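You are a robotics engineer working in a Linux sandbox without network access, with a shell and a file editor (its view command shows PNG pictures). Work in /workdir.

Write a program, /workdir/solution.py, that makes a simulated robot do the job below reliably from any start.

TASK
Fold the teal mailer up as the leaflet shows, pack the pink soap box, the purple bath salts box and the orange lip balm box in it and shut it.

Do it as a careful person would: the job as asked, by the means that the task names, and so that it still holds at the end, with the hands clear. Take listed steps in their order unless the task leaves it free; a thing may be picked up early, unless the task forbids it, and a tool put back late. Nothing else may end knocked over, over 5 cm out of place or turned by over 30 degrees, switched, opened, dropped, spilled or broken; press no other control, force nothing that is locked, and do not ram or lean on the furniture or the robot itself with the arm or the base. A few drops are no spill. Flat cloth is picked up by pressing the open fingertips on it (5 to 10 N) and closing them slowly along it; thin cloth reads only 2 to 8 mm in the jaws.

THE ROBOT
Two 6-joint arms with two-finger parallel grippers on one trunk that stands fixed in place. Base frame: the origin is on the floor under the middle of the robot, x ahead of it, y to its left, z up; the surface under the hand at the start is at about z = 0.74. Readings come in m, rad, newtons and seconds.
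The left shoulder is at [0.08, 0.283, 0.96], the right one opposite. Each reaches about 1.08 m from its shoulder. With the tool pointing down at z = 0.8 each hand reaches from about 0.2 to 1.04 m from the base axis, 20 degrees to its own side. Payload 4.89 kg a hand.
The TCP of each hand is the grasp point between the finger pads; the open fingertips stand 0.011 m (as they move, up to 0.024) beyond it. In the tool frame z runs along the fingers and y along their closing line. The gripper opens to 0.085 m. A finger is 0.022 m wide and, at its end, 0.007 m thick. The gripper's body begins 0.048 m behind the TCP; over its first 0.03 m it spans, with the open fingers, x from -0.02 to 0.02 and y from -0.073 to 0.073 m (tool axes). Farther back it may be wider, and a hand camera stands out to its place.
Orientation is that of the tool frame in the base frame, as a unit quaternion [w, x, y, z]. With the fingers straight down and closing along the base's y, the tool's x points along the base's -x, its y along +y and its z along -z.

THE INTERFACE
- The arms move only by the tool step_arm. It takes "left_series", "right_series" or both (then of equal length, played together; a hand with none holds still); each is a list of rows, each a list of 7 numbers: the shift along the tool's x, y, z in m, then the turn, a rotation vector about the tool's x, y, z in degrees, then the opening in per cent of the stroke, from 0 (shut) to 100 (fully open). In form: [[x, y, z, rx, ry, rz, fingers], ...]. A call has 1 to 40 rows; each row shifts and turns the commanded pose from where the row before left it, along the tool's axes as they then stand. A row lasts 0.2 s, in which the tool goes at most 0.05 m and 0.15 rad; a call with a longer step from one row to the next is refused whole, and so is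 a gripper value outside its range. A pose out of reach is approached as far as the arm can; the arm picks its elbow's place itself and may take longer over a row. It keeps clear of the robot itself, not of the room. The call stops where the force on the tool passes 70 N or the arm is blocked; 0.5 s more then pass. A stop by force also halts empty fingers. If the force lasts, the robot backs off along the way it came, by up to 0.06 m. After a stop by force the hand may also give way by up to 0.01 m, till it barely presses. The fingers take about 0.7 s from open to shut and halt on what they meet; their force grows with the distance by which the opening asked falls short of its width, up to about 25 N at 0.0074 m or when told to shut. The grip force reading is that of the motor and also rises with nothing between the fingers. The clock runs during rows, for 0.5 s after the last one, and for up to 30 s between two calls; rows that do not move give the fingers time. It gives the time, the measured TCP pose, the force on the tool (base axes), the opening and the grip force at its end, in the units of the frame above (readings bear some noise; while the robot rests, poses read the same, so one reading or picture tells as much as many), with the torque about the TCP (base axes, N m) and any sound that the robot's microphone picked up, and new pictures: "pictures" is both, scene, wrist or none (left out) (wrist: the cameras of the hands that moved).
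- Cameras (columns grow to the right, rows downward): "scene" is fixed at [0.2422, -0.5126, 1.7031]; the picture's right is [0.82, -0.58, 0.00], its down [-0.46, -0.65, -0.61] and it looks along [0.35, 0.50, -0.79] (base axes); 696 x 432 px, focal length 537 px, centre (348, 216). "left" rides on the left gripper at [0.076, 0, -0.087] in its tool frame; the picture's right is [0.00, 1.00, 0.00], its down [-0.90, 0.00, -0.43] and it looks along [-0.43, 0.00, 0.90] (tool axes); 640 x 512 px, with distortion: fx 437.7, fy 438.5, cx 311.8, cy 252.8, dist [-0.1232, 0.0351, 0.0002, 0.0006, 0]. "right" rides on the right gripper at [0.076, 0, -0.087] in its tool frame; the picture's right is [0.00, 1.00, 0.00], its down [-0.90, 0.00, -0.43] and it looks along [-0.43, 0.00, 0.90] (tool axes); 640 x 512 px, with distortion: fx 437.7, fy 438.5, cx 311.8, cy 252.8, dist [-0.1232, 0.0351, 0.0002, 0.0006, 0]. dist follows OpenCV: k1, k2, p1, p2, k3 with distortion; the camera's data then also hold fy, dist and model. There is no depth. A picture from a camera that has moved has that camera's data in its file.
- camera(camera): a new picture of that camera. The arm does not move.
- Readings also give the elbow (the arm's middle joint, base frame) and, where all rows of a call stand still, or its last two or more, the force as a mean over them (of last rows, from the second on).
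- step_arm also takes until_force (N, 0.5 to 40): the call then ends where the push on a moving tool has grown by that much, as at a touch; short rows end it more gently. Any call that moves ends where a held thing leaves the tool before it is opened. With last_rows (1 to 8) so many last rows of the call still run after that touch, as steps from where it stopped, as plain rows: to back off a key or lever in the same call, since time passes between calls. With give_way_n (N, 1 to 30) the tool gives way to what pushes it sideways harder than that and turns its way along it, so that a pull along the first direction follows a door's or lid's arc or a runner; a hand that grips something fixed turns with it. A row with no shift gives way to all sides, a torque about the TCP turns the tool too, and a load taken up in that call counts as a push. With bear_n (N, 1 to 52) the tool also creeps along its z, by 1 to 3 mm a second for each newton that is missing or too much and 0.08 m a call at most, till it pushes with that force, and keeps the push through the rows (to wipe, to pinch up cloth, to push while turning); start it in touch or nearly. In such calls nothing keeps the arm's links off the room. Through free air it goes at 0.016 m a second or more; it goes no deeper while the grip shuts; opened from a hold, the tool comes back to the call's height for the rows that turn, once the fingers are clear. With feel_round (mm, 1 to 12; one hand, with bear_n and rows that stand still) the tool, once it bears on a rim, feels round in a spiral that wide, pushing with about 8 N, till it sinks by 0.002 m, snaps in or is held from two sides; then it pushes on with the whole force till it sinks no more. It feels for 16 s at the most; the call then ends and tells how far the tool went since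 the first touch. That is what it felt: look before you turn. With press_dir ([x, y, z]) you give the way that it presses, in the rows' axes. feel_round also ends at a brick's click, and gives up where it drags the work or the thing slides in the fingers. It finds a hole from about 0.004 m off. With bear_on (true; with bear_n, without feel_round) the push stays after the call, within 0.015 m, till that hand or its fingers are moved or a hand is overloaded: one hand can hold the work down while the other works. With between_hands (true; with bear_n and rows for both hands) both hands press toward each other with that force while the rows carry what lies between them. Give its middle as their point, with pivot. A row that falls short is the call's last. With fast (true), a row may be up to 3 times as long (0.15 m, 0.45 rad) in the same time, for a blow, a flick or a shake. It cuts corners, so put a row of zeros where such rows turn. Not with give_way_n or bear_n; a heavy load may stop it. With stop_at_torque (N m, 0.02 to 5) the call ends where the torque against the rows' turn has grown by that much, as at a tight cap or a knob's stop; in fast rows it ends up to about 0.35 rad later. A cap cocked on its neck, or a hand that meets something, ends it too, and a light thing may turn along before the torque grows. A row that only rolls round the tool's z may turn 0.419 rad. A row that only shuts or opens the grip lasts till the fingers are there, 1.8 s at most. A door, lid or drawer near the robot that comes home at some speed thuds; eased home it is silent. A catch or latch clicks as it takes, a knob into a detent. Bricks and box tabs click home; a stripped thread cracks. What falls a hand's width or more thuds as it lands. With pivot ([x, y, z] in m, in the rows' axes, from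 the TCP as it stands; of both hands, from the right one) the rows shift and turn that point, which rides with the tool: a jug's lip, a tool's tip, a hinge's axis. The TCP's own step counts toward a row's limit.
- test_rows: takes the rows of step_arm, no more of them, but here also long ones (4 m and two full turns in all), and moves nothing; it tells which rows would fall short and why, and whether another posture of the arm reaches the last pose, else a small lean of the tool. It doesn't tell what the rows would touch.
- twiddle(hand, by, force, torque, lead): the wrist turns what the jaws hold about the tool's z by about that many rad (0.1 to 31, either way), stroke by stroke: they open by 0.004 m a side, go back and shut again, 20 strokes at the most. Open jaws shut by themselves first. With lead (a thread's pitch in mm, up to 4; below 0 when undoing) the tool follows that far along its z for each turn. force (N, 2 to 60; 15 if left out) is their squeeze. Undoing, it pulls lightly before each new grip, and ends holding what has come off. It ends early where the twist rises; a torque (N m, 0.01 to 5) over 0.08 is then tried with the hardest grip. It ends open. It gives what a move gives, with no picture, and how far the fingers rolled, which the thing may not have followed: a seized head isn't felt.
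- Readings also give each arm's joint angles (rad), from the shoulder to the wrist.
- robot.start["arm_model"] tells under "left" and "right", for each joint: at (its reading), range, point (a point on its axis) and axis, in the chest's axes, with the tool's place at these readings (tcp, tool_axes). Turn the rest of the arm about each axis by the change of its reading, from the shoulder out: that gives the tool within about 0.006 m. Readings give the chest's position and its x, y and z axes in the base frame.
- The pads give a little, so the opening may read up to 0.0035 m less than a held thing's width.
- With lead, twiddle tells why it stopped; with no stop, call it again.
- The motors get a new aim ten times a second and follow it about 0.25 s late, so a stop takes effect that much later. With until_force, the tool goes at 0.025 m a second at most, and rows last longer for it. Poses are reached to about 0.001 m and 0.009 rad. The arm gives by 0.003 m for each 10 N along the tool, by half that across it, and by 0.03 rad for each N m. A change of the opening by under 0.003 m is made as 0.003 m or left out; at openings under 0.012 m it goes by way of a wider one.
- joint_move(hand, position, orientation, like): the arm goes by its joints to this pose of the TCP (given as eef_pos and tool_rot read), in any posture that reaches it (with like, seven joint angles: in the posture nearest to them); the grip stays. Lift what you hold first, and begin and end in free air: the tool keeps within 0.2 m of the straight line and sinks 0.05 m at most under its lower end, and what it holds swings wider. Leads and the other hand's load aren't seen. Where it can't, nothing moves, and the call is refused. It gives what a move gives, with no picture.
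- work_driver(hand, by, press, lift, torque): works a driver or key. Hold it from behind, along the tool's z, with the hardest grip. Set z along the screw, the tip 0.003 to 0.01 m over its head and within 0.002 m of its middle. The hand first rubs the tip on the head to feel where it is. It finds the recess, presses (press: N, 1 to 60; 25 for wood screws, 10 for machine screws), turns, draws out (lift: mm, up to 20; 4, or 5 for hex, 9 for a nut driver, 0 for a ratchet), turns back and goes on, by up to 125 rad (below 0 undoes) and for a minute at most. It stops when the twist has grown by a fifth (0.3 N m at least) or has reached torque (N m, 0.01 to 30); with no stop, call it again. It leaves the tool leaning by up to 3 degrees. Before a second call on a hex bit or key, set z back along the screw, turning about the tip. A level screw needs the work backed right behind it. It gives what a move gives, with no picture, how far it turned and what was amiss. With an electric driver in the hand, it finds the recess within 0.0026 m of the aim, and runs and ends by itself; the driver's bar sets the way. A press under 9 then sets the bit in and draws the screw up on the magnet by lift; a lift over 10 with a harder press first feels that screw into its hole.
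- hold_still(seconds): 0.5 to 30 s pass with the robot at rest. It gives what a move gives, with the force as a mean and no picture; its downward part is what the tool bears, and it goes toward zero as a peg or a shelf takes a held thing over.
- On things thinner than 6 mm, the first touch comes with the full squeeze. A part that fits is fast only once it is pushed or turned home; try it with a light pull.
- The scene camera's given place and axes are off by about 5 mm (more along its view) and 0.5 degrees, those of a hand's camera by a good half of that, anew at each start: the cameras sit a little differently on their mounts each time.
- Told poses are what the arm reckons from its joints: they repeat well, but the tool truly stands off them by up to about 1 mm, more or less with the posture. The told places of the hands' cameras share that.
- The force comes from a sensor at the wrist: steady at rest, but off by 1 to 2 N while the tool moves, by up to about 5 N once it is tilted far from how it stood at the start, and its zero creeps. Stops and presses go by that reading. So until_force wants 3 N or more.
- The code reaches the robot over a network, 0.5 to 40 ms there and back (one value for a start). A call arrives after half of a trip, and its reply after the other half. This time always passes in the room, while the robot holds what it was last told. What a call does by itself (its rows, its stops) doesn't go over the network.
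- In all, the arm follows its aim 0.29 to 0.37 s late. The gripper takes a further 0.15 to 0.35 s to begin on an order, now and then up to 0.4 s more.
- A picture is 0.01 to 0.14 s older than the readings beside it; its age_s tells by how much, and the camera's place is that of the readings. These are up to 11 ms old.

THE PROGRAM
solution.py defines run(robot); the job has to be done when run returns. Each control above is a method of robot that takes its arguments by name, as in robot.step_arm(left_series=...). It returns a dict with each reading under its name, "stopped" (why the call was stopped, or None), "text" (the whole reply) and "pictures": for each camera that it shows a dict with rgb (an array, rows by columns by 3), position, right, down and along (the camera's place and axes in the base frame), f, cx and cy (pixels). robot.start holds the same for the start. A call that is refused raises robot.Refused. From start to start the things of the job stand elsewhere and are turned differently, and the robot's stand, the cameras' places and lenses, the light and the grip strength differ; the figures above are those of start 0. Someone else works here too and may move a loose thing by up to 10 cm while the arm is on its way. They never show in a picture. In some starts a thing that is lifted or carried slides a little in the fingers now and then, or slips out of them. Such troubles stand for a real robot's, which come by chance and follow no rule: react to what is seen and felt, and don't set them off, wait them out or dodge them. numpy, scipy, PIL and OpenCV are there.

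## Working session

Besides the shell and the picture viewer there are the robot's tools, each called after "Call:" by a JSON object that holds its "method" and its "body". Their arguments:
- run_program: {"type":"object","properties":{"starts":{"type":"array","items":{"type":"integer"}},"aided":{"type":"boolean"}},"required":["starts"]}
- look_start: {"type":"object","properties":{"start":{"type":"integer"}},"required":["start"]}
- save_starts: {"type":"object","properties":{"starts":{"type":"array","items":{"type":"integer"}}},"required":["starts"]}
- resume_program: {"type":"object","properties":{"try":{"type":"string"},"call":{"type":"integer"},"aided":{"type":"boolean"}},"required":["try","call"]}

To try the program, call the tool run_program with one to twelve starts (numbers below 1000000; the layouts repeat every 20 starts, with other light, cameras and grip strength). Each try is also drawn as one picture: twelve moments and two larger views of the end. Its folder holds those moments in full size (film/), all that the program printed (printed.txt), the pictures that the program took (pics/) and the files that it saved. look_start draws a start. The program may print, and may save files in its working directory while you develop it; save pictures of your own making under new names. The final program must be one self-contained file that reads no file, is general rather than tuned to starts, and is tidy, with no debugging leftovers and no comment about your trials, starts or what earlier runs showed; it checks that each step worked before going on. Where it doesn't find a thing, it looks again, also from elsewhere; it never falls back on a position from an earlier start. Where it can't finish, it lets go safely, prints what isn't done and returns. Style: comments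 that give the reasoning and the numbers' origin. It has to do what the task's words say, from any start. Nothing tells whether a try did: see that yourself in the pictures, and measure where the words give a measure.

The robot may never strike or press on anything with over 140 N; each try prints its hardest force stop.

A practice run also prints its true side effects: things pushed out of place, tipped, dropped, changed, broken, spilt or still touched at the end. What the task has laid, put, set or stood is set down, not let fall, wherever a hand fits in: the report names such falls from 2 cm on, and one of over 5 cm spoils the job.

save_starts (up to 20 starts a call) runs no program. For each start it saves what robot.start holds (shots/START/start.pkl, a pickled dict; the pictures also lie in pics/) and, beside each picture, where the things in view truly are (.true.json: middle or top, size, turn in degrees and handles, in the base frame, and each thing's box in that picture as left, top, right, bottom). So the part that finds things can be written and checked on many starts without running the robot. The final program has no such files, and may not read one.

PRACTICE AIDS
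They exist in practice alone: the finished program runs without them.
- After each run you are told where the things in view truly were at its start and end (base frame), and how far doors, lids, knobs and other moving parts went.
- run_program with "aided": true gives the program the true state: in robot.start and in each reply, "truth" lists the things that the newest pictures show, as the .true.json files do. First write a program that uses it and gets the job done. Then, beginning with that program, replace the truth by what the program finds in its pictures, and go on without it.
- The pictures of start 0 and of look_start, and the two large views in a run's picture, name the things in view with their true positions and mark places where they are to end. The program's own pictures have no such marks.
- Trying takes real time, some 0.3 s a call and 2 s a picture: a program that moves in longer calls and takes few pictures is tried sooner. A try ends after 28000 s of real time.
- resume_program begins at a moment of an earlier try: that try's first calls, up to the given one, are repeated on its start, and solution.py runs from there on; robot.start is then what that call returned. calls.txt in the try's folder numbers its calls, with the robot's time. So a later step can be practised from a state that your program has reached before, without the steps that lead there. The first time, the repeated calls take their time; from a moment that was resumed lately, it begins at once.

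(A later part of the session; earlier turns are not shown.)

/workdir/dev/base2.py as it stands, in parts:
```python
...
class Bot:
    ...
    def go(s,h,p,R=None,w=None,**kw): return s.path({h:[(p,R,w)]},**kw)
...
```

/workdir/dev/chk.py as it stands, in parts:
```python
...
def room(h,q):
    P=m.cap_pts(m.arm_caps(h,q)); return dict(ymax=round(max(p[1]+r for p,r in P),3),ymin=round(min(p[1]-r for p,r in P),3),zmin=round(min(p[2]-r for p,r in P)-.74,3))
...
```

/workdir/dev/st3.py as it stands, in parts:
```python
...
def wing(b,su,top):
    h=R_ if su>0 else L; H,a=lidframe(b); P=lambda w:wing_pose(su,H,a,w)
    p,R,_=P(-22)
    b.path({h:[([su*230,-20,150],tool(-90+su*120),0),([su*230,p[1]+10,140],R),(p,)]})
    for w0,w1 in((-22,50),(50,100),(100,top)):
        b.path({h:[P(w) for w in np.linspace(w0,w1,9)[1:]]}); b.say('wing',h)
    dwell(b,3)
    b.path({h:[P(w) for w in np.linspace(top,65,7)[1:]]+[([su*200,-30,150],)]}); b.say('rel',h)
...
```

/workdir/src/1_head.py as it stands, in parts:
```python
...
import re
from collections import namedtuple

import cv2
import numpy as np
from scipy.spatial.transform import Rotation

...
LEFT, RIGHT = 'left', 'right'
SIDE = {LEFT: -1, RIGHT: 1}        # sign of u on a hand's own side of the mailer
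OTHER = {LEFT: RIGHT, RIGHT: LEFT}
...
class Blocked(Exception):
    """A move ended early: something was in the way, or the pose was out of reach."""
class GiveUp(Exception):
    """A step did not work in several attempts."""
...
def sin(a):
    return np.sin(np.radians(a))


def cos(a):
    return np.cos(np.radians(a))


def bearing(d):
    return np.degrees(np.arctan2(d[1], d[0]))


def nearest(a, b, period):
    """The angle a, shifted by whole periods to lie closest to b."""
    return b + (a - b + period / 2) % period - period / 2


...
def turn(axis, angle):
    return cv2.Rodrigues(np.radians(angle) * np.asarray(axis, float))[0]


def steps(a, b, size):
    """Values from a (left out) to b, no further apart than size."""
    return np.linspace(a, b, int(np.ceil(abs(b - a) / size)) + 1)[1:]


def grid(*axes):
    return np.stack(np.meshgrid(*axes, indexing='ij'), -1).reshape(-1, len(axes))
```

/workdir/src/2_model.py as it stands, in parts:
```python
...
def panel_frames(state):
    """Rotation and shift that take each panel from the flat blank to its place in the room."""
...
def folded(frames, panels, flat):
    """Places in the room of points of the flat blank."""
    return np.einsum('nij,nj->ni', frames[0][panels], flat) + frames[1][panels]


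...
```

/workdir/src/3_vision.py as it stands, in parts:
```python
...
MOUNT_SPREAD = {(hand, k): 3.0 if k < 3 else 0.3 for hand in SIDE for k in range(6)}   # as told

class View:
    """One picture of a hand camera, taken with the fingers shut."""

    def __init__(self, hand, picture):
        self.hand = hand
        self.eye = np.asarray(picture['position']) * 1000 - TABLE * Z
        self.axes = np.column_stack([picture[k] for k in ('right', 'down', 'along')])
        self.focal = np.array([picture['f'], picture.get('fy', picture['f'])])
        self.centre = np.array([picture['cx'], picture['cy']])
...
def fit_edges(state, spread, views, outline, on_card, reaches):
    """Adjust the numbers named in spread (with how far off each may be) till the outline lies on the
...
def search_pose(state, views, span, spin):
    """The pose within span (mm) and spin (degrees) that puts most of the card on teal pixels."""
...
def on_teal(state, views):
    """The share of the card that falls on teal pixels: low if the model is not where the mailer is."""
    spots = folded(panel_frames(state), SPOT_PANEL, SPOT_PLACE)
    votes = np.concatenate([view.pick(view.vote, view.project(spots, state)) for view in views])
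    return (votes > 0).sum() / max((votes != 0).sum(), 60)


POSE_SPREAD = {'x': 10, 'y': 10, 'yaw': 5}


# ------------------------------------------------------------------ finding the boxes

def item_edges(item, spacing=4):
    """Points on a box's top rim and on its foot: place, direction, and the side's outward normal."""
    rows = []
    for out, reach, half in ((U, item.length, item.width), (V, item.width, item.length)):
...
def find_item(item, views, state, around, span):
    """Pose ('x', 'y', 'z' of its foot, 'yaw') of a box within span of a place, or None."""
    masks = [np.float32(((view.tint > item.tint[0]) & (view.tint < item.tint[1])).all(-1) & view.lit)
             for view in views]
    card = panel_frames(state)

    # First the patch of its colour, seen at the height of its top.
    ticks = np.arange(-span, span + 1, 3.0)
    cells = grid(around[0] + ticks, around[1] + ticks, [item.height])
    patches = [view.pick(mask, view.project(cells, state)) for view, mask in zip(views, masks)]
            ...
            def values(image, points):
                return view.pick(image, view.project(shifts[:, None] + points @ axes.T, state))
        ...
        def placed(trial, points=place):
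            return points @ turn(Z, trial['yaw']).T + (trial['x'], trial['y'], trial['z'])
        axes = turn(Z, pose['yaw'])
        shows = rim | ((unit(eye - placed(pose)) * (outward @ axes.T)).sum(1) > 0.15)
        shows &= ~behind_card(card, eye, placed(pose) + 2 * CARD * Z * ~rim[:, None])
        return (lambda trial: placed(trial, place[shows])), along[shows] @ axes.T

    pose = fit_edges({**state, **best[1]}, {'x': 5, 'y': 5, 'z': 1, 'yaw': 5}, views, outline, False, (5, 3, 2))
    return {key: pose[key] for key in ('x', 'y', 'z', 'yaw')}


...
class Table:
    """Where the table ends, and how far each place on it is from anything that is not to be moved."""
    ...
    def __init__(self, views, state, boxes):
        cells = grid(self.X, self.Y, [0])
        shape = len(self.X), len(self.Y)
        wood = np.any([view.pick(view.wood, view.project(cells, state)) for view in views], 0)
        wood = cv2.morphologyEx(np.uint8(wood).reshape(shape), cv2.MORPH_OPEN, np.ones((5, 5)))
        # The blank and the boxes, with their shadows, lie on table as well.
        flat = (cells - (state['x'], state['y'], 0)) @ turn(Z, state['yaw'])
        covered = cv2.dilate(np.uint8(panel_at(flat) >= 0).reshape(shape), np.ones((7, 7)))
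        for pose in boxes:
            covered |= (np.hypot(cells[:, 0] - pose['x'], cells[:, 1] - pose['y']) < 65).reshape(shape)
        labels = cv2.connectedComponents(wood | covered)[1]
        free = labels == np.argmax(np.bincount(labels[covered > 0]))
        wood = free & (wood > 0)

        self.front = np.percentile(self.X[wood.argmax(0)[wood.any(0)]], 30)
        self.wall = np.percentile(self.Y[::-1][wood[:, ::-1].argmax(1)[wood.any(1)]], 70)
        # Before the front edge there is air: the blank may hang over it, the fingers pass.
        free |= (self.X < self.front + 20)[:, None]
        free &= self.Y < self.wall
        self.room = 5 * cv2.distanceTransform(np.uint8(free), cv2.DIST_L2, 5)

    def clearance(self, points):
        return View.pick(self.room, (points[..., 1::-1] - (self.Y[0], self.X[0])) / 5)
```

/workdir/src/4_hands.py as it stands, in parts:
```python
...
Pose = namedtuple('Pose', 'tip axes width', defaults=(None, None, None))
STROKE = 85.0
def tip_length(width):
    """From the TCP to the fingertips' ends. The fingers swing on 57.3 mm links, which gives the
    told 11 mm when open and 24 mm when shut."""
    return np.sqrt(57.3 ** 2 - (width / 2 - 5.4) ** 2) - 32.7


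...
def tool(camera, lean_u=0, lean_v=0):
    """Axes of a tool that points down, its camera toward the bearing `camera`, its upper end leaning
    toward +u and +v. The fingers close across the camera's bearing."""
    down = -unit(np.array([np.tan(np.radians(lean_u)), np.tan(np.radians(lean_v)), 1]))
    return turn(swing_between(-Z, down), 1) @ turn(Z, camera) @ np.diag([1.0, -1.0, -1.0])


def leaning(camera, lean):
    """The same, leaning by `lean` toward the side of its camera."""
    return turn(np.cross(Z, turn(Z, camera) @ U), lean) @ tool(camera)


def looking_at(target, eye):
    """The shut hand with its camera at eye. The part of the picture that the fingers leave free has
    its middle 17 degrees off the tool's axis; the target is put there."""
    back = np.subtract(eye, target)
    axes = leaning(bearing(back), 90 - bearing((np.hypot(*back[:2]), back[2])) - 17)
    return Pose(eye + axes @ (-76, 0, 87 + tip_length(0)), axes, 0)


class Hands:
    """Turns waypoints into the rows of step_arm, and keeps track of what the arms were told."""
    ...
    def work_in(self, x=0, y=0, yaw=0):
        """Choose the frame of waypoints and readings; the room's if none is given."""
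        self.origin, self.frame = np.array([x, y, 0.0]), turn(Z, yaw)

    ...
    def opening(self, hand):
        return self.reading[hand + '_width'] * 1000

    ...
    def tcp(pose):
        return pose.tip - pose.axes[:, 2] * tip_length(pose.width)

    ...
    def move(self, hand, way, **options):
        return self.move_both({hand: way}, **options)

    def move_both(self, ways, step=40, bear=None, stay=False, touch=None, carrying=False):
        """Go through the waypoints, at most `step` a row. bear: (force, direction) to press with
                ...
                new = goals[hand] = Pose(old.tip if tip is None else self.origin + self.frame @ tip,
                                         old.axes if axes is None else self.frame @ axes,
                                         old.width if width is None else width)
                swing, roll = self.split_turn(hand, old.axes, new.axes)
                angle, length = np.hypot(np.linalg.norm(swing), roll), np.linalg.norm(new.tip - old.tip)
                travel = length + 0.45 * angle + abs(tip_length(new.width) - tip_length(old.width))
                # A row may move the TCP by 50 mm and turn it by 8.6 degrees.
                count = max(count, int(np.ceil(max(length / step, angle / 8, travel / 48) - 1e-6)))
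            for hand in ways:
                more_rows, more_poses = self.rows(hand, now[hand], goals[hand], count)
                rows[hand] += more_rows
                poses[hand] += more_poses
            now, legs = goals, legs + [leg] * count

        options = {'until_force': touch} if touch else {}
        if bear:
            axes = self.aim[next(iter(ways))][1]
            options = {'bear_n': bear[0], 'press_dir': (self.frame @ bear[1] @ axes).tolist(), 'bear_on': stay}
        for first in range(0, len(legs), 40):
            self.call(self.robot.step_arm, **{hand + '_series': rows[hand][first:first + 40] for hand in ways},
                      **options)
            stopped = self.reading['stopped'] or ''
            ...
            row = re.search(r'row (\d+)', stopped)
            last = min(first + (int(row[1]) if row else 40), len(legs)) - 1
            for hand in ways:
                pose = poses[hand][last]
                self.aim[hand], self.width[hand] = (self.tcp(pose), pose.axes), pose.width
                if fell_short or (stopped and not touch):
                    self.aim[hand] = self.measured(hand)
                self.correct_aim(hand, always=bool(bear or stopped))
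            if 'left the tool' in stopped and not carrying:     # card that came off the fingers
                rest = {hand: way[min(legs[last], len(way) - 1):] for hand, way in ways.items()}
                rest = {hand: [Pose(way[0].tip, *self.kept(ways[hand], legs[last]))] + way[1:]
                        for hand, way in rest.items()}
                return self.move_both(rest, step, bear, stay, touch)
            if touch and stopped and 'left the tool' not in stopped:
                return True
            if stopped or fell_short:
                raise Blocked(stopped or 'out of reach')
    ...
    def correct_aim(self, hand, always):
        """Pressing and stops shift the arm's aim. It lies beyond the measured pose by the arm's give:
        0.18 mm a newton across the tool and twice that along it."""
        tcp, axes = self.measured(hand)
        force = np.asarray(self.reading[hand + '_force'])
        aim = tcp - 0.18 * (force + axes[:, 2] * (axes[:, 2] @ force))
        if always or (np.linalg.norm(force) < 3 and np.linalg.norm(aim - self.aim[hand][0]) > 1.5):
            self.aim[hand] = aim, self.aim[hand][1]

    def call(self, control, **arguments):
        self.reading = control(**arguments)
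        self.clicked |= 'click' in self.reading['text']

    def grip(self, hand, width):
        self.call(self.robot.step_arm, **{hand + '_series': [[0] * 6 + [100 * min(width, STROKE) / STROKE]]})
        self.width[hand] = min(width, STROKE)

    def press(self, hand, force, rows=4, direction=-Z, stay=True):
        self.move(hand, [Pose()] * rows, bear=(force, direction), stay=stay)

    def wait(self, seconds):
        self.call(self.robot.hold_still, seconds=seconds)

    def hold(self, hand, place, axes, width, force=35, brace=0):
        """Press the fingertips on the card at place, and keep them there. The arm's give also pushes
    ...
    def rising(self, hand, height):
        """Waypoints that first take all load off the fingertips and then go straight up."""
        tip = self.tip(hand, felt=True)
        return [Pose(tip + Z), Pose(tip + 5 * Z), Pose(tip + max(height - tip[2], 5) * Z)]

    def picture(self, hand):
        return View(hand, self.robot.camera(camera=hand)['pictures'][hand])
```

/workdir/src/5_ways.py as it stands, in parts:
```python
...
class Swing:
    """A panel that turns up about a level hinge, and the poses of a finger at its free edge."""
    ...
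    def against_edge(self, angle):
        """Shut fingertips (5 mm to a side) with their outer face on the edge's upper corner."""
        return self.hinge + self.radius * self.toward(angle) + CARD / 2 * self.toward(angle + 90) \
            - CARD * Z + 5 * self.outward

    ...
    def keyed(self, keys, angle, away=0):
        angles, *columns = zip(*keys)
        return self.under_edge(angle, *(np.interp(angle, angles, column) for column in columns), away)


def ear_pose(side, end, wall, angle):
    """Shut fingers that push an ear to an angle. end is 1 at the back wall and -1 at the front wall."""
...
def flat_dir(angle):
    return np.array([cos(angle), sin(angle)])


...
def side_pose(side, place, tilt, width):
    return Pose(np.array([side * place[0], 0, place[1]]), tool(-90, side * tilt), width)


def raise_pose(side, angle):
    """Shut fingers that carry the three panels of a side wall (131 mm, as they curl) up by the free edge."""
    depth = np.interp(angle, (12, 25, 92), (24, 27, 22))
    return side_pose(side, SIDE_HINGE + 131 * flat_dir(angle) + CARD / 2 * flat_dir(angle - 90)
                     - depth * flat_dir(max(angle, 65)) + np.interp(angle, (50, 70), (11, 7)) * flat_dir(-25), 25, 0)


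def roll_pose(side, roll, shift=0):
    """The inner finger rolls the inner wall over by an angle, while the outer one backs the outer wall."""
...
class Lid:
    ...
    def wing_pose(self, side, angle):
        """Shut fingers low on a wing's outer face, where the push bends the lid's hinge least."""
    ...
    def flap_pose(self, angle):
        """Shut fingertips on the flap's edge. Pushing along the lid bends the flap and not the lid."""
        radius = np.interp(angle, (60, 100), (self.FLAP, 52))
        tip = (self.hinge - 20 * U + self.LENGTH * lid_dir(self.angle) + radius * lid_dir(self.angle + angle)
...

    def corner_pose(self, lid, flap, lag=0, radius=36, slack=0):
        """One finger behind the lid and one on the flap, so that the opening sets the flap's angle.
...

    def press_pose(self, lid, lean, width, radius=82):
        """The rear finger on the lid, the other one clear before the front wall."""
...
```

```bash
cd /workdir && cat > src/6_job.py <<'E'
# ------------------------------------------------------------------ the job

Step = namedtuple('Step', 'name done attempt')
TRIES = 5
CLEAR = 265                        # fingertips at this height pass over the upright lid and flap
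SHOULDER = {LEFT: np.array([60, 420, 220]), RIGHT: np.array([60, -420, 220])}   # the arms' second joints
GRIP_POINT = np.array([0, 60, CARD])    # the middle of the flat blank's area
SQUEEZE = 3                        # asked under a box's width: about 10 N, which a light carton bears

# The boxes lie side by side: the hand, the place along u, and the lean that keeps the hand off the
# side wall. The gap left between the first two takes the soap and both fingers.
PACKING = {'purple bath salts box': (48, -18), 'orange lip balm box': (-56, 18), 'pink soap box': (-8, 0)}


def pose_of(state):
    return np.array([state['x'], state['y'], state['yaw']])


def carried(points, pose):
    """Points of the mailer's (or a box's) frame in the room."""
    return points @ turn(Z, pose[2]).T + (pose[0], pose[1], 0)


def box_rim(name, pose):
    return carried(item_edges(ITEMS[name], 8)[0], pose)


class Job:
    def __init__(self, robot):
        self.hands = Hands(robot)
        self.state = {'x': 600, 'y': 150, 'yaw': 0, **dict.fromkeys(HINGES, 0.0), **dict.fromkeys(MOUNT_SPREAD, 0.0)}
        self.expected = {}          # what the last attempt should have changed
        self.views = []             # the newest pictures of the mailer
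        self.loose = {}             # boxes on the table: x, y, yaw in the room
        self.packed = {}            # boxes in the mailer: u, v, yaw in its frame
        self.table = None
        self.calibrated = False

    def stages(self):
        """Lists of steps, in the leaflet's order."""
        def folding(name, hinge, least, attempt, *arguments):
            return Step(name, lambda: self.state[hinge] > least, lambda: attempt(*arguments))

        def placing(place):
            return Step('bring the mailer into reach', lambda: self.is_at(place), lambda: self.bring_to(place))

        def for_sides(make):
            return [make(side) for side in (RIGHT, LEFT)]

        front, back, sides = self.work_places()
        return [
            [placing(front), Step('calibrate the cameras', lambda: self.calibrated, self.calibrate),
             folding('fold the front wall up', 'front wall', 62, self.fold_front)],
            [placing(back), folding('fold the back wall up', 'back wall', 62, self.fold_back)],
            [placing(sides),
             *for_sides(lambda side: Step(f'fold the {side} ears in', lambda: not self.open_ears(side),
                                          lambda: self.fold_ears(side))),
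             *for_sides(lambda side: Step(f'lock the {side} wall', lambda: self.is_locked(side),
                                          lambda: self.fold_side(side)))],
            [Step(f'pack the {name}', lambda name=name: name in self.packed, lambda name=name: self.pack(name))
             for name in PACKING],
            [*for_sides(lambda side: folding(f'fold the {side} wing in', side + ' wing', 81, self.fold_wing, side)),
             folding('fold the flap in', 'flap', 40, self.fold_flap),
             Step('shut the lid', lambda: Lid(self.state).angle > 85, self.shut_lid)]]

    def work_through(self, stage):
        """Attempt the first step that is not done and look at the outcome, until the last one is done."""
        tries = Counter()
        while not stage[-1].done():
            step = next(step for step in stage if not step.done())
            tries[step.name] += 1
            if tries[step.name] > TRIES:
                raise GiveUp(f'could not {step.name}')
            self.expected = {}
            self.hands.work_in(*pose_of(self.state))
            try:
                step.attempt()
            except Blocked as why:
                print(f'{step.name}: {why}')
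            self.look()

    # -------------------------------------------------------------- looking

    def pictures(self, aims):
        """Move the hands' cameras; aims gives (target, eye) in the room for each hand."""
        self.hands.work_in()
        try:
            self.hands.move_both({hand: [looking_at(*aim), Pose()] for hand, aim in aims.items()})
        except Blocked:
            pass                    # a picture tells its camera's place, wherever the hand has got to
        return [self.hands.picture(hand) for hand in aims]

    def overview(self, shift=0):
        """Pictures of the whole table from 490 mm, each hand on its own side and well off the left wall."""
        views = []
        for x, tilt in ((380, 5), (600, 10), (800, 22)):
            targets = {LEFT: np.array([x + shift, 300, 0]), RIGHT: np.array([x + shift, -170 + 2 * shift, 0])}
            views += self.pictures({hand: (target, target + 490 * (cos(tilt) * Z - sin(tilt) * U))
                                    for hand, target in targets.items()})
        return views

    def survey(self):
        for shift in (0, 50, -40):
            views = self.overview(shift)
            if self.find_mailer(views, 340, 180) and all([self.find_box(name, views, (650, 50), 600) for name in ITEMS]):
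                self.table = Table(views, self.state, self.loose.values())
                return
        raise GiveUp('could not find the mailer and the three boxes')

    def withdraw(self):
        """Let go, and lift both hands straight up."""
        hands = self.hands
        for hand in SIDE:
            if hands.opening(hand) > hands.width[hand] + 2:
                hands.grip(hand, hands.opening(hand) + 16)
        for _ in range(3):
            low = [hand for hand in SIDE if hands.tip(hand, felt=True)[2] < CLEAR - 15]
            try:
                if low:
                    hands.move_both({hand: hands.rising(hand, CLEAR) for hand in low})
                return
            except Blocked as why:
                print(f'lifting the hands: {why}')

    def look(self):
        """Fit the model to pictures from the front left and the front right."""
        self.withdraw()
        x, y, _ = pose_of({**self.state, **self.expected})
        middle = np.array([np.clip(x, 430, 660) - 120, np.clip(y, -20, 170), 410])    # where both arms get to
        self.views = self.pictures({hand: ((x + 20, y, 40), middle - 140 * SIDE[hand] * V) for hand in SIDE})
        if self.find_mailer(self.views, 130, 45):
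            return
        for shift in (0, 50):
            self.views = self.overview(shift)
            if self.find_mailer(self.views, 340, 180):
                return
        raise GiveUp('lost sight of the mailer')

    def find_mailer(self, views, span, spin):
        state = follow_mailer(self.state, self.expected, views, span, spin)
        if state:
            self.state, self.expected = state, {}
        return bool(state)

    def find_box(self, name, views, around, span):
        found = find_item(ITEMS[name], views, self.state, around, span)
        if found is not None:
            self.loose[name] = found
        return found is not None

    def calibrate(self):
        """A camera that sits off its told place sees the blank move as the hand rolls. Fitting one
        blank to pictures at three rolls tells how each camera sits."""
        views = []
        for roll in (180, 90, 270):
            targets = {hand: carried(np.array([150 * SIDE[hand], 50, 0]), pose_of(self.state)) for hand in SIDE}
            views += self.pictures({hand: (target, target + turn(Z, roll) @ (120, 0, 390))
                                    for hand, target in targets.items()})
        state = fit_edges(self.state, {**POSE_SPREAD, **MOUNT_SPREAD}, views, mailer_outline, True, (12, 8, 5, 3, 2, 2))
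        if on_teal(state, views) > 0.85 and np.linalg.norm(pose_of(state) - pose_of(self.state)) < 12:
            self.state, self.calibrated = state, True

    # -------------------------------------------------------------- making room

    def work_places(self):
        """Where the mailer is to lie, its front toward the robot. For the front wall a finger rides
        on the table 145 mm before it; for the back wall the arm has to get behind the flap; for the
        side walls the left arm, which stands 520 mm out from the middle, has to clear the room's wall."""
        table = self.table
        x = max(450, table.front + 145)
        places = np.array([(x, table.wall - 480, -90), (min(x, max(560, table.front + 65)), table.wall - 480, -90),
                           (min(x, max(560, table.front + 100)), table.wall - 550, -90)])
        for place in places[:2]:
            place[1] += max(range(0, 121, 15), key=lambda by: min(
                20, table.clearance(carried(EDGE_PLACE, place + (0, by, 0))).min()))
        return places

    def is_at(self, place):
        off = pose_of(self.state) - place
        return np.hypot(*off[:2]) < 20 and abs(nearest(off[2], 0, 360)) < 7

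    @staticmethod
    def swept(route):
        """Points that the flat blank's outline passes on its way through these poses."""
        return np.vstack([carried(EDGE_PLACE[::2], a + share * (b - a)) for a, b in zip(route, route[1:])
                          for share in np.linspace(0, 1, 2 + int(np.linalg.norm((b - a) * (1, 1, 4)) / 20))])

    def route_to(self, place):
        """Poses on the way there: straight, or by a spot with room to turn the blank round."""
        start = pose_of(self.state)
        goal = np.array([*place[:2], nearest(place[2], start[2], 360)])
        routes = [[start, goal]]
        if abs(goal[2] - start[2]) > 35:
            for spot in grid(self.table.front + np.arange(130, 420, 40), self.table.wall - np.arange(280, 481, 40), [0]):
                routes.append([start, *([*(spot - turn(Z, yaw) @ GRIP_POINT)[:2], yaw] for yaw in (start[2], goal[2])), goal])

        def cost(route):
            squeeze = max(0, 25 - self.table.clearance(self.swept(route)).min())
            return 40 * squeeze + 30 * len(route) + np.linalg.norm(np.diff(route, axis=0)[:, :2], axis=1).sum()

        return min(map(np.array, routes), key=cost)

    def bring_to(self, place):
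        """Drag the mailer there. While it is flat, first clear the boxes from all the room it will take."""
        if self.state['front wall'] > 30:
            return self.drag(place)
        route = self.route_to(place)
        taken = cKDTree(self.swept([*route[:-1], *(self.work_places() + (0, 0, route[-1][2] + 90))])[:, :2])
        for name in ITEMS:
            pose = self.loose[name]
            if taken.query(box_rim(name, pose)[:, :2])[0].min() < 25 or not self.packing_grasp(name, pose):
                self.set_aside(name, taken)
                self.look()
        self.drag(next(pose for pose in route[1:] if pose is route[-1] or not self.is_at(pose) or (pose == route[-1]).all()))

    def drag(self, place):
        """Press the open fingers on the card, which slides more easily on the table than under them."""
        hands, start = self.hands, pose_of(self.state)
        spin = nearest(place[2] - start[2], 0, 360)
        if self.state['back wall'] < 30:
            point, width, axes = GRIP_POINT, STROKE, tool(170 - spin / 2)
        else:
            point, width, axes = np.array([0, -5, CARD]), 70, turn(Z, start[2]) @ tool(-90, 0, -12)
        here, there = carried(point, start), carried(point, place)
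        hands.work_in()
        hands.move_both({LEFT: [Pose(here + 280 * Z, axes, width), Pose(here + 100 * Z)],
                         RIGHT: [Pose(np.array([420, -250, 300]), tool(200), 0)]})
        hands.move(LEFT, [Pose(here + 18 * Z), Pose(here + 10 * Z), Pose(here + 3 * Z)])
        hands.press(LEFT, 20)
        self.expected = dict(zip(('x', 'y', 'yaw'), (*place[:2], start[2] + spin)))
        # The card lags behind the fingers by a tenth or so.
        hands.move(LEFT, [Pose(hands.tip(LEFT) + 1.08 * (there - here) * share, turn(Z, 1.08 * spin * share) @ axes)
                          for share in steps(0, 1, 1 / max(1, abs(spin) / 3))], step=8)

    # -------------------------------------------------------------- folding

    def scoop(self, hand, swing, legs):
        """Flat card leaves no room for a finger under it. So the fingertips ride on the table, press on
        the cut edge and carry it up by friction; the crease keeps a little of that. legs: (angle, N)."""
        hands, start = self.hands, swing.against_edge(0) + 4 * swing.outward
        hands.move(hand, [Pose(start + 40 * Z, tool(swing.camera), 0)] + [Pose(start + z * Z) for z in (14, 7, 3)], step=30)
        hands.press(hand, 3, rows=6)
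        hands.press(hand, legs[0][1] + 1, rows=8 if legs[0][1] > 10 else 14, direction=-swing.outward, stay=False)
        angle = 0
        for goal, force in legs:
            off = hands.tip(hand) - swing.against_edge(angle)
            hands.move(hand, [Pose(swing.against_edge(a) + off) for a in steps(angle, goal, 3)], bear=(force, -swing.outward))
            angle = goal
        hands.move(hand, [Pose(swing.against_edge(a) + (2 + 0.2 * (angle - a)) * swing.outward) for a in steps(angle, 5, 6)])

    def get_under(self, hand, swing, keys, angle):
        """Come down with the panel's edge between the fingers, and close in on it."""
        outside = swing.keyed(keys, angle, away=8)
        above = max(outside.tip[2] + 25, self.hands.tip(hand)[2])
        self.hands.move(hand, [Pose(self.hands.tip(hand) * (1, 1, 0) + above * Z),
                               outside._replace(tip=outside.tip + 25 * Z), outside, swing.keyed(keys, angle)])

    def fold_front(self):
        hands, angle = self.hands, self.state['front wall']
        self.expected = {'front wall': 78}
        swing, holding = Swing(np.array([-22, -56.5, 0]), -V, 65, -180), tool(90, 0, 25)
        hands.move_both({LEFT: [Pose(np.array([-120, -110, 290]), tool(-180), 0), Pose(np.array([-22, -135, 110]))],
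                         RIGHT: [Pose(np.array([90, 60, 290]), holding, STROKE), Pose(np.array([0, 25, 80]))]})
        hands.hold(RIGHT, np.array([0, 20, CARD]), holding, STROKE, brace=-3)
        if angle < 9:
            self.scoop(LEFT, swing, [(38, 12)])
        # Beyond 142 degrees the ears' feet would meet the side panels.
        keys = [(8, 30, 5, 30), (20, 30, 13, 30), (55, 30, 16, 30), (90, 30, 16, 26), (142, 42, 16, 24)]
        angle = max(8, angle - 4)
        self.get_under(LEFT, swing, keys, angle)
        hands.move(LEFT, swing.arc(keys, angle, 142, 4))
        hands.wait(4)
        back_off = swing.arc([(66, 20, 16, 40), keys[-1]], 142, 66, 8)
        hands.move(LEFT, back_off + [Pose(back_off[-1].tip + (0, -20, 50))])

    def fold_back(self):
        """The back wall is turned by the flap's edge, with the lid between them as a lever."""
        hands, state = self.hands, self.state
        self.expected = {'back wall': 77, 'lid': 4, 'flap': 14}
        bends = np.cumsum([state['back wall'], state['lid'], state['flap']])
        hands.move_both({LEFT: [Pose(np.array([-150, 60, 290]), tool(-180), 0), Pose(np.array([-150, 300, 240]))],
                         RIGHT: [Pose(np.array([60, 20, 290]), tool(-90), STROKE)]})
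        if np.dot((65, Lid.LENGTH, Lid.FLAP), sin(bends)) < 10:
            hands.move(RIGHT, [Pose(np.array([0, 160, 100]), tool(-90, 0, -20))])
            hands.hold(RIGHT, np.array([0, 160, CARD]), tool(-90, 0, -20), STROKE, brace=3)
            hands.move(LEFT, [Pose(np.array([-100, 310, 120])), Pose(np.array([0, 300, 60]))])
            self.scoop(LEFT, Swing(231 * V, V, Lid.FLAP, -180), [(42, 12)])
            hands.move(RIGHT, hands.rising(RIGHT, 45))
            bends = np.array([0, 0, 15])
        edge = np.dot((65, Lid.LENGTH, Lid.FLAP), np.c_[cos(bends), sin(bends)])
        angle, swing = bearing(edge), Swing(56.5 * V, V, np.hypot(*edge), -180)
        keys = [(4, 22, 14, 50), (15, 22, 20, 50), (36, 20, 22, 50), (90, 10, 22, 50), (150, 0, 22, 50)]
        if angle < 30:
            # The first bend is the hardest, and needs the floor held down right at the crease.
            hands.move(RIGHT, [Pose(np.array([0, 20, 60]), tool(-90))])
            hands.hold(RIGHT, np.array([0, 20, CARD]), tool(-90), STROKE)
            self.get_under(LEFT, swing, keys, angle)
            swing.radius -= 2       # the lid and the flap give, which shortens the lever
            hands.move(LEFT, swing.arc(keys, angle, 65, 2.5) + swing.arc(keys, 65, 36, 4))
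            swing.radius += 2
            hands.move(RIGHT, hands.rising(RIGHT, 80))
        hands.move(RIGHT, [Pose(np.array([180, 0, 90]), tool(0, 20))])
        hands.hold(RIGHT, np.array([180, 0, CARD]), tool(0, 20), STROKE)
        if angle >= 30:
            self.get_under(LEFT, swing, keys, angle)
        hands.move(LEFT, swing.arc(keys, max(angle, 36), 150, 3))
        hands.wait(4)
        back_off = swing.arc([(72, 10, 22, 50), keys[-1]], 150, 72, 5)
        hands.move(LEFT, back_off + [Pose(back_off[-1].tip + 60 * Z)])

    def hold_floor(self, holder, place, start):
        """One hand holds the floor from its own side, while the other one waits at start."""
        side = SIDE[holder]
        axes = tool(-90 + 90 * side, 18 * side, -2)
        self.hands.move_both({holder: [Pose(np.array([90 * side, -45, 290]), axes, 24), Pose(np.array([70 * side, -30, 180])),
                                       Pose(np.array([(place + 12) * side, -4, 70]))],
                              OTHER[holder]: [Pose(np.array([-200 * side, -45, 290]), start.axes, 0), start]})
        self.hands.hold(holder, np.array([place * side, 0, CARD]), axes, 24)

    def open_ears(self, hand):
        return [] if self.is_locked(hand) else [end for end in ('back', 'front') if self.state[f'{hand} {end} ear'] < 66]

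    def fold_ears(self, hand):
        hands, side, ends = self.hands, SIDE[hand], self.open_ears(hand)
        self.expected = {f'{hand} {end} ear': 80 for end in ends}
        self.hold_floor(OTHER[hand], 38, Pose(np.array([190 * side, -30, 150]), tool(-90 + 90 * side)))
        for name in ends:
            end, wall = (1 if name == 'back' else -1), np.clip(self.state[name + ' wall'], 76, 90)
            way = [ear_pose(side, end, wall, angle) for angle in np.linspace(-15 if end > 0 else -28, 146, 13)]
            tip, axes, _ = way[0]
            if end > 0:
                hands.move(hand, [Pose(np.array([175 * side, 20, 70]), axes, 0)])
                hands.move(hand, [Pose(np.array([170 * side, tip[1], 45]))] + way, step=15)
            else:
                hands.move(hand, [Pose(np.array([135 * side, -60, 100]), axes, 0)])
                hands.move(hand, [Pose(tip + 50 * Z)] + way, step=15)
            hands.wait(3)
            back_off = [ear_pose(side, end, wall, angle) for angle in (110, 70)]
            hands.move(hand, back_off + [Pose(back_off[-1].tip + (45 * side, -10 * end, 60))])

    def is_locked(self, hand):
        state = self.state
        return state[hand + ' outer wall'] > 80 and state[hand + ' wall top'] + state[hand + ' inner wall'] > 168

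    def fold_side(self, hand):
        """Raise the outer wall, roll the inner wall over the ears and press its tabs into the floor."""
        hands, side, holder = self.hands, SIDE[hand], OTHER[hand]
        outer, top, inner = (self.state[f'{hand} {name}'] for name in ('outer wall', 'wall top', 'inner wall'))
        self.expected = {**{f'{hand} {name}': 90 for name in ('outer wall', 'wall top', 'inner wall', 'back ear', 'front ear')},
                         'front wall': 89, 'back wall': 88}
        self.hold_floor(holder, 30 if self.is_locked(holder) else 38, Pose(np.array([220 * side, 0, 170]), tool(-90)))
        if top + inner < 60:
            if 65 * sin(outer) + 67 * sin(outer + top + inner) < 12:
                # More than 8 N on the flat panels would buckle them upward at a crease.
                hands.move(hand, [Pose(np.array([235 * side, 0, 80]))])
                self.scoop(hand, Swing(161.7 * side * U, side * U, 67, -90), [(15, 8), (35, 12), (54, 12)])
            under = [side_pose(side, place, 25, 0) for place in ((242, 5), (235, 5), (230, 8), (225, 12), (220, 17))]
            if hands.tip(hand)[2] > 60:
                under.insert(0, side_pose(side, (245, 60), 25, 0))
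            hands.move(hand, under + [raise_pose(side, angle) for angle in steps(18, 92, 3)])
            roll = 0
        else:
            # The wall has sprung back half rolled: take it from above where it stands, and set it upright.
            roll = np.clip(outer + top + inner - 101, 50, 120)
            shift = 65 * (flat_dir(outer) - flat_dir(91))
            first = roll_pose(side, roll, shift)
            hands.move(hand, [Pose(first.tip + 50 * Z, first.axes, first.width + 10), first._replace(width=first.width + 10)]
                       + [roll_pose(side, roll, shift * share) for share in steps(1, 0, 0.125)])
        hands.move(hand, [roll_pose(side, angle) for angle in steps(roll, 133, 5)])
        if not self.is_locked(holder):
            self.hold_ears(holder)
        hands.clicked = False
        hands.move(hand, [roll_pose(side, angle) for angle in steps(133, 172, 5)]
                   + [side_pose(side, (88, 23), 0, 13), side_pose(side, (90, 23), 0, 5), Pose()])
        if not hands.clicked:
            self.press_home(hand)
        hands.grip(hand, 30)
        hands.move(hand, [Pose(np.array([90 * side, -10, 85]))])

    def hold_ears(self, hand):
        """The front and back walls lean out, which lifts their ears into the way of the wall top. Two
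        fingers on the slanted corners of the other two ears draw both walls upright as they close."""
        hands, place = self.hands, 97.5 * SIDE[hand] * U
        hands.move(hand, hands.rising(hand, 60) + [Pose(0.7 * place + (0, -10, 130), tool(-90 + 90 * SIDE[hand], 0, -3), 56)]
                   + [Pose(place + z * Z) for z in (100, 72, 68)])
        hands.press(hand, 14)
        height = hands.tip(hand)[2]
        hands.move(hand, [Pose(place + (height - 12 * ((56 - width) / 36) ** 1.2) * Z, None, width)
                          for width in range(52, 19, -4) for _ in range(2)])
        hands.press(hand, 25)

    def press_home(self, hand):
        """With the hand leaning, its palm lies on the wall top while the fingers keep the two walls
        together. The tabs click home under 50 N."""
        hands, side, holder = self.hands, SIDE[hand], OTHER[hand]
        hands.grip(hand, 15)
        hands.move(hand, [Pose(np.array([89 * side, 10, 24]), tool(-90, 0, -32))])
        hands.grip(hand, 6)
        hands.move(holder, hands.rising(holder, 100) + [Pose(np.array([-170 * side, -40, 180]))])
        for _ in range(4):
            if hands.clicked:
                break
            hands.press(hand, 51, rows=10)
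        hands.move(hand, [Pose(hands.tip(hand, felt=True) + Z)])

    # -------------------------------------------------------------- the boxes

    def hindrance(self, hand, tip, axes, width, name):
        """By how many mm a hand's pose is out of reach, or too near the room's wall or other things."""
        wrist = tip - 266 * axes[:, 2]
        fingers = tip + grid([-11, 11], [-width / 2 - 10, width / 2 + 10], [0]) @ axes.T
        body = tip + np.array([(0, 75, -70), (0, -75, -70), (100, 0, -120), (60, 0, -120), (-55, 0, -120)]) @ axes.T
        card = folded(panel_frames(self.state), SPOT_PANEL, SPOT_PLACE)
        others = np.vstack([box_rim(other, pose) for other, pose in self.loose.items() if other != name] + [1e4 * Z])
        roll = nearest(bearing(axes[:, 0]) - 180 - 30 * SIDE[hand], 0, 360)
        return sum(max(0, excess) for excess in (
            np.linalg.norm(wrist - SHOULDER[hand]) - 880, 330 - tip[0], abs(roll) - 160,
            max(wrist[1] + (170 if hand == LEFT else 60), body[:, 1].max()) + 20 - self.table.wall,
            8 - cdist(fingers[:, :2], others[:, :2]).min(), 30 - cdist(body, card).min(),
            (15 - self.table.clearance(body).min()) / 5))

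    def grasps(self, name, pose, hands, upright=False):
        """Ways to take a box, the best first: (hindrance, hand, axes, the width between the fingers)."""
        item, options = ITEMS[name], []
        for hand, quarter, lean in product(hands, (0, 2) if upright else range(4), [0] if upright else (0, 15, -15, 28, -28)):
            axes, span = leaning(pose[2] + 90 * quarter, lean), item.length if quarter % 2 else item.width
            hindrance = self.hindrance(hand, np.array([*pose[:2], 8]), axes, min(span + 24, STROKE), name)
            reach = np.linalg.norm(pose[:2] - SHOULDER[hand][:2])
            options.append((10 * hindrance + abs(lean) + span + 10 * axes[0, 0] + reach / 20, hindrance, hand, axes, span))
        return [option[1:] for option in sorted(options, key=lambda option: option[0])]

    def packing_grasp(self, name, pose):
        """The upright grasp across the box's width with the hand on its side of the mailer, if there is one."""
        grasp = self.grasps(name, pose, [RIGHT if pose[1] < self.table.wall - 550 - 100 else LEFT], upright=True)[0]
        return grasp if grasp[0] < 3 else None

    def look_at_box(self, name):
        """Find a box anew from close by, just before it is taken; if it is gone, search the table."""
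        x, y, _ = self.loose[name]
        hand = RIGHT if y < self.table.wall - 650 else LEFT
        eye = np.array([min(x - 130, 720), min(y, self.table.wall - 260), 390])
        aside = {OTHER[hand]: ((450, -300 * SIDE[OTHER[hand]], 0), (400, -300 * SIDE[OTHER[hand]], 440))}
        views = self.pictures({hand: ((x, y, 0), eye), **aside})
        if not (self.find_box(name, views[:1], (x, y), 130)
                or any(self.find_box(name, self.overview(shift), (650, 50), 600) for shift in (0, 50))):
            raise GiveUp(f'could not find the {name}')
        return self.loose[name]

    def pick(self, name, hand, axes, span):
        """Take a box by its sides, the fingertips 6 mm off the table. Gives the tips' height."""
        hands, place = self.hands, np.array([*self.loose[name][:2], 0])
        width = min(span + 24, STROKE)
        low = 6 + 11 * abs(axes[2, 0]) + tip_length(span) - tip_length(width)    # they reach out as they close
        hands.work_in()
        hands.move(hand, [Pose(place + 230 * Z, axes, width), Pose(place + 60 * Z), Pose(place + (low + 22) * Z)])
        if hands.move(hand, [Pose(place + low * Z)], step=5, touch=8):
            raise Blocked('the fingers met something above the table')
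        hands.grip(hand, span - SQUEEZE)
        if not span - SQUEEZE + 1.6 < hands.opening(hand) < span + 4:
            raise Blocked('the box is not between the fingers')
        return hands.tip(hand, felt=True)[2]

    def carry(self, hand, way, rest, opening):
        """Carry a box along the way, lower it to rest or till it touches, and let go."""
        hands = self.hands
        hands.move(hand, way + [Pose(rest + 14 * Z)], carrying=True)
        hands.move(hand, [Pose(rest + 0.5 * Z)], step=4, touch=6, carrying=True)
        hands.grip(hand, opening)

    def set_aside(self, name, taken):
        """Put a box down at the nearest place that is out of the mailer's way and easy to reach."""
        pose, table = self.look_at_box(name), self.table
        _, hand, axes, span = self.grasps(name, pose, list(SIDE))[0]
        others = [other[:2] for key, other in self.loose.items() if key != name]
        spots = grid(np.arange(max(380, table.front + 70), 900, 20), np.arange(-300, table.wall - 100, 20))
        spots = spots[(taken.query(spots)[0] > 80) & (table.clearance(spots) > 70) & (cdist(spots, others).min(1) > 115)]
        for spot, spin in product(spots[np.argsort(np.linalg.norm(spots - pose[:2], axis=1))], (0, 45, -45, 90, -90)):
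            there, turned = np.array([*spot, pose[2] + spin]), turn(Z, spin) @ axes
            if self.hindrance(hand, np.array([*spot, 8]), turned, STROKE, name) < 1 and self.packing_grasp(name, there):
                break
        else:
            raise GiveUp(f'found no room for the {name}')
        height = self.pick(name, hand, axes, span)
        self.loose[name] = there
        self.carry(hand, [Pose(np.array([*pose[:2], height + 30])), Pose(np.array([*spot, height + 30]), turned)],
                   np.array([*spot, height]), span + 16)

    def pack(self, name):
        hands, item = self.hands, ITEMS[name]
        if not self.find_inside(name):
            pose = self.look_at_box(name)
            grasp = self.packing_grasp(name, pose)
            if not grasp:
                return self.set_aside(name, cKDTree(carried(SPOT_PLACE, pose_of(self.state))[:, :2]))
            _, hand, axes, span = grasp
            height = self.pick(name, hand, axes, span)
            hands.work_in(*pose_of(self.state))
            (u, lean), side, start = PACKING[name], SIDE[hand], hands.tip(hand)
            # A leaning box lands on its lower edge, and drops flat as the fingers open.
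            rest = np.array([u + np.sign(lean) * span / 2 * (1 - cos(lean)) + height * sin(lean), 2,
                             CARD + span / 2 * abs(sin(lean)) + height * cos(lean)])
            wide, low, axes = side * max(250, abs(start[0])), height + 30, tool(-90, lean)
            self.carry(hand, [Pose(np.array([*start[:2], low])), Pose(np.array([wide, start[1], low])),
                              Pose(np.array([250 * side, -5, low]), tool(-90)), Pose(np.array([160 * side, -5, 92])),
                              Pose(np.array([0.8 * rest[0], -3, 92]), axes)], rest, span + (11 if lean else 4))
            hands.move(hand, [Pose(rest - 25 * axes[:, 2]), Pose(np.array([0, -10, 100]), tool(-90)),
                              Pose(np.array([40 * side, -50, 180]))])
            self.look()
            self.find_inside(name)

    def find_inside(self, name):
        pose = pose_of(self.state)
        found = find_item(ITEMS[name], self.views, self.state, pose[:2], 90)
        if found is not None:
            u, v, _ = np.array([*(found[:2] - pose[:2]), 0]) @ turn(Z, pose[2])
            if abs(u) < 80 and abs(v) < 45:
                self.packed[name] = np.array([u, v, found[2] - pose[2]])
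                self.loose.pop(name, None)
        return name in self.packed

    # -------------------------------------------------------------- shutting the lid

    def pinch_front(self, holder, start):
        """One hand takes the front wall between its fingers, while the other one waits at start."""
        hands, side, v = self.hands, SIDE[holder], -56.5 - 45 * cos(self.state['front wall'])
        hands.move_both({holder: [Pose(np.array([90 * side, v - 25, 290]), tool(-90 + 90 * side, 20 * side), 24),
                                  Pose(np.array([70 * side, v - 25, 130]))],
                         OTHER[holder]: [Pose(start.tip * (1, 1, 0) + 290 * Z, start.axes, 0), start]})
        hands.move(holder, [Pose(np.array([44 * side, v, 80])), Pose(np.array([32 * side, v, 46]))], step=25)
        hands.grip(holder, 0)

    def release_front(self, holder):
        """Leave toward the robot, or the fingers' linkage would brush a wing."""
        self.hands.grip(holder, 24)
        tip, side = self.hands.tip(holder), SIDE[holder]
        self.hands.move(holder, [Pose(tip + (10 * side, 0, 30)), Pose(tip + (20 * side, -35, 60))])

    def fold_wing(self, hand):
        """A wing under 82 degrees would land on the side wall; up to 95 does no harm."""
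        hands, side, lid = self.hands, SIDE[hand], Lid(self.state)
        self.expected = {hand + ' wing': 90}
        self.pinch_front(OTHER[hand], Pose(np.array([230 * side, -20, 150]), tool(-90 + 120 * side)))
        first = lid.wing_pose(side, -22)
        hands.move(hand, [Pose(np.array([230 * side, first.tip[1] + 10, 140]), first.axes), first]
                   + [lid.wing_pose(side, angle) for angle in steps(-22, 160, 8)])
        hands.wait(3)
        hands.move(hand, [lid.wing_pose(side, angle) for angle in steps(160, 65, 16)] + [Pose(np.array([200 * side, -30, 150]))])
        self.release_front(OTHER[hand])

    def fold_flap(self):
        hands, lid, angle = self.hands, Lid(self.state), self.state['flap']
        self.expected = {'flap': 55}
        edge = lid.flap_pose(angle).tip
        self.pinch_front(RIGHT, Pose(np.array([-160, 0, 290]), tool(-90)))
        hands.move(LEFT, [Pose(edge + 35 * Z), Pose(edge + 4 * Z)])
        hands.move(LEFT, [Pose(edge - 6 * Z)], step=3)
        hands.move(LEFT, [lid.flap_pose(a) for a in steps(angle + 12, 112, 4)])
        back_off = [lid.flap_pose(a) for a in steps(112, 55, 14)]
        hands.move(LEFT, back_off + [Pose(back_off[-1].tip + 40 * Z)])
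        self.release_front(RIGHT)

    def shut_lid(self):
        """The flap has to be bent to 122 degrees to pass inside the front wall. Once its edge is in, the
        front finger lets go and the rear one presses the lid down; the wings and the flap hold it."""
        hands, lid, flap = self.hands, Lid(self.state), self.state['flap'] - 5
        self.expected = {'lid': 89, 'flap': 90, 'left wing': 89, 'right wing': 89}
        first, holding = lid.corner_pose(lid.angle, flap, radius=40, slack=10), tool(0, 25)
        hands.move_both({LEFT: [Pose(np.array([-80, -20, 300]), first.axes, first.width)],
                         RIGHT: [Pose(np.array([170, -60, 290]), holding, 24), Pose(np.array([150, -35, 130]))]})
        hands.hold(RIGHT, np.array([98.5, -30, 64]), holding, 24, force=20)
        hands.move(LEFT, [Pose(first.tip + 70 * Z), Pose(first.tip + 30 * Z), first]
                   + [lid.corner_pose(lid.angle, a, 0, np.interp(a, (50, 110), (40, 36)), np.interp(a, (100, 112), (10, 0)))
                      for a in steps(flap, 112, 6.5)])
        hands.move(LEFT, [lid.corner_pose(a, np.interp(a, (0, 40), (112, 122)), np.interp(a, (0, 60), (0, 30)))
                          for a in steps(lid.angle, 64, 3.5)])
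        hands.move(LEFT, [lid.press_pose(66, 34, 50, 78)]
                   + [lid.press_pose(a, np.interp(a, (70, 88), (30, 15)), 70) for a in steps(68, 92, 2)])
        hands.wait(3)
        hands.move(LEFT, [Pose(hands.tip(LEFT) + 30 * Z)], step=8)
        hands.move(RIGHT, hands.rising(RIGHT, 90))
        hands.wait(4)               # a lid that is going to creep open has time to show it


def run(robot):
    job, left_to_do = Job(robot), []
    try:
        job.survey()
        left_to_do = job.stages()
        while left_to_do:
            job.work_through(left_to_do[0])
            left_to_do.pop(0)
        print('The mailer is folded, packed and shut.')
    except (GiveUp, robot.Refused) as why:
        job.withdraw()
        undone = [step.name for stage in left_to_do for step in stage if not step.done()]
        print(f'Stopped: {why}. Not done: {", ".join(undone) or "the whole job"}.')
E
python3 - <<'E'
import re
p='/workdir/src/1_head.py'; s=open(p).read()
s=s.replace("from collections import namedtuple\n","from collections import Counter, namedtuple\nfrom itertools import product\n").replace("from scipy.spatial.transform","from scipy.spatial import cKDTree\nfrom scipy.spatial.distance import cdist\nfrom scipy.spatial.transform")
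open(p,'w').write(s)
p='/workdir/src/3_vision.py'; s=open(p).read()
s=s.replace("""    return {key: pose[key] for key in ('x', 'y', 'z', 'yaw')}""","""    return pose_of(pose)""")
s=s.replace("""Pose ('x', 'y', 'z' of its foot, 'yaw') of a box""","""Pose (x, y, yaw) of a box""")
s=s.replace("cells[:, 0] - pose['x'], cells[:, 1] - pose['y']","cells[:, 0] - pose[0], cells[:, 1] - pose[1]")
s=s.replace("""POSE_SPREAD = {'x': 10, 'y': 10, 'yaw': 5}
""","""POSE_SPREAD = {'x': 10, 'y': 10, 'yaw': 5}


def follow_mailer(state, expected, views, span, spin):
    state = search_pose({**state, **expected}, views, span, spin)
    state = fit_edges(state, POSE_SPREAD, views, mailer_outline, True, (10, 6, 3, 2))
    return state if on_teal(state, views) > 0.75 else None
""")
s=s.replace("""class View:""","""def pose_of(state):
    return np.array([state['x'], state['y'], state['yaw']])


class View:""",1)
open(p,'w').write(s)
p='/workdir/src/6_job.py'; s=open(p).read()
s=s.replace("""def pose_of(state):
    return np.array([state['x'], state['y'], state['yaw']])


""","")
s=s.replace("self.drag(next(pose for pose in route[1:] if pose is route[-1] or not self.is_at(pose) or (pose == route[-1]).all()))","self.drag(next((pose for pose in route[1:] if not self.is_at(pose)), place))")
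open(p,'w').write(s)
p='/workdir/src/4_hands.py'; s=open(p).read()
old=s[s.index("            for hand in ways:\n                pose = poses[hand][last]"):s.index("            if 'left the tool' in stopped and not carrying")]
new="""            for hand in ways:
                pose = poses[hand][last]
                self.aim[hand], self.width[hand] = (self.tcp(pose), pose.axes), pose.width
            for hand in SIDE if stopped else ways:
                self.correct_aim(hand, always=bool(bear or stopped or fell_short))
"""
s=s.replace(old,new)
old=s[s.index("        aim = tcp - 0.18"):s.index("    def call(")]
new="""        aim, (told, told_axes) = tcp - 0.18 * (force + axes[:, 2] * (axes[:, 2] @ force)), self.aim[hand]
        free = np.linalg.norm(force) < 3
        askew = np.degrees(Rotation.from_matrix(told_axes.T @ axes).magnitude()) > (1 if free else 4)
        self.aim[hand] = (aim if always or (free and np.linalg.norm(aim - told) > 1.5) else told,
                          axes if askew else told_axes)

"""
s=s.replace(old,new)
open(p,'w').write(s)
E
```

```text
(no output)
```

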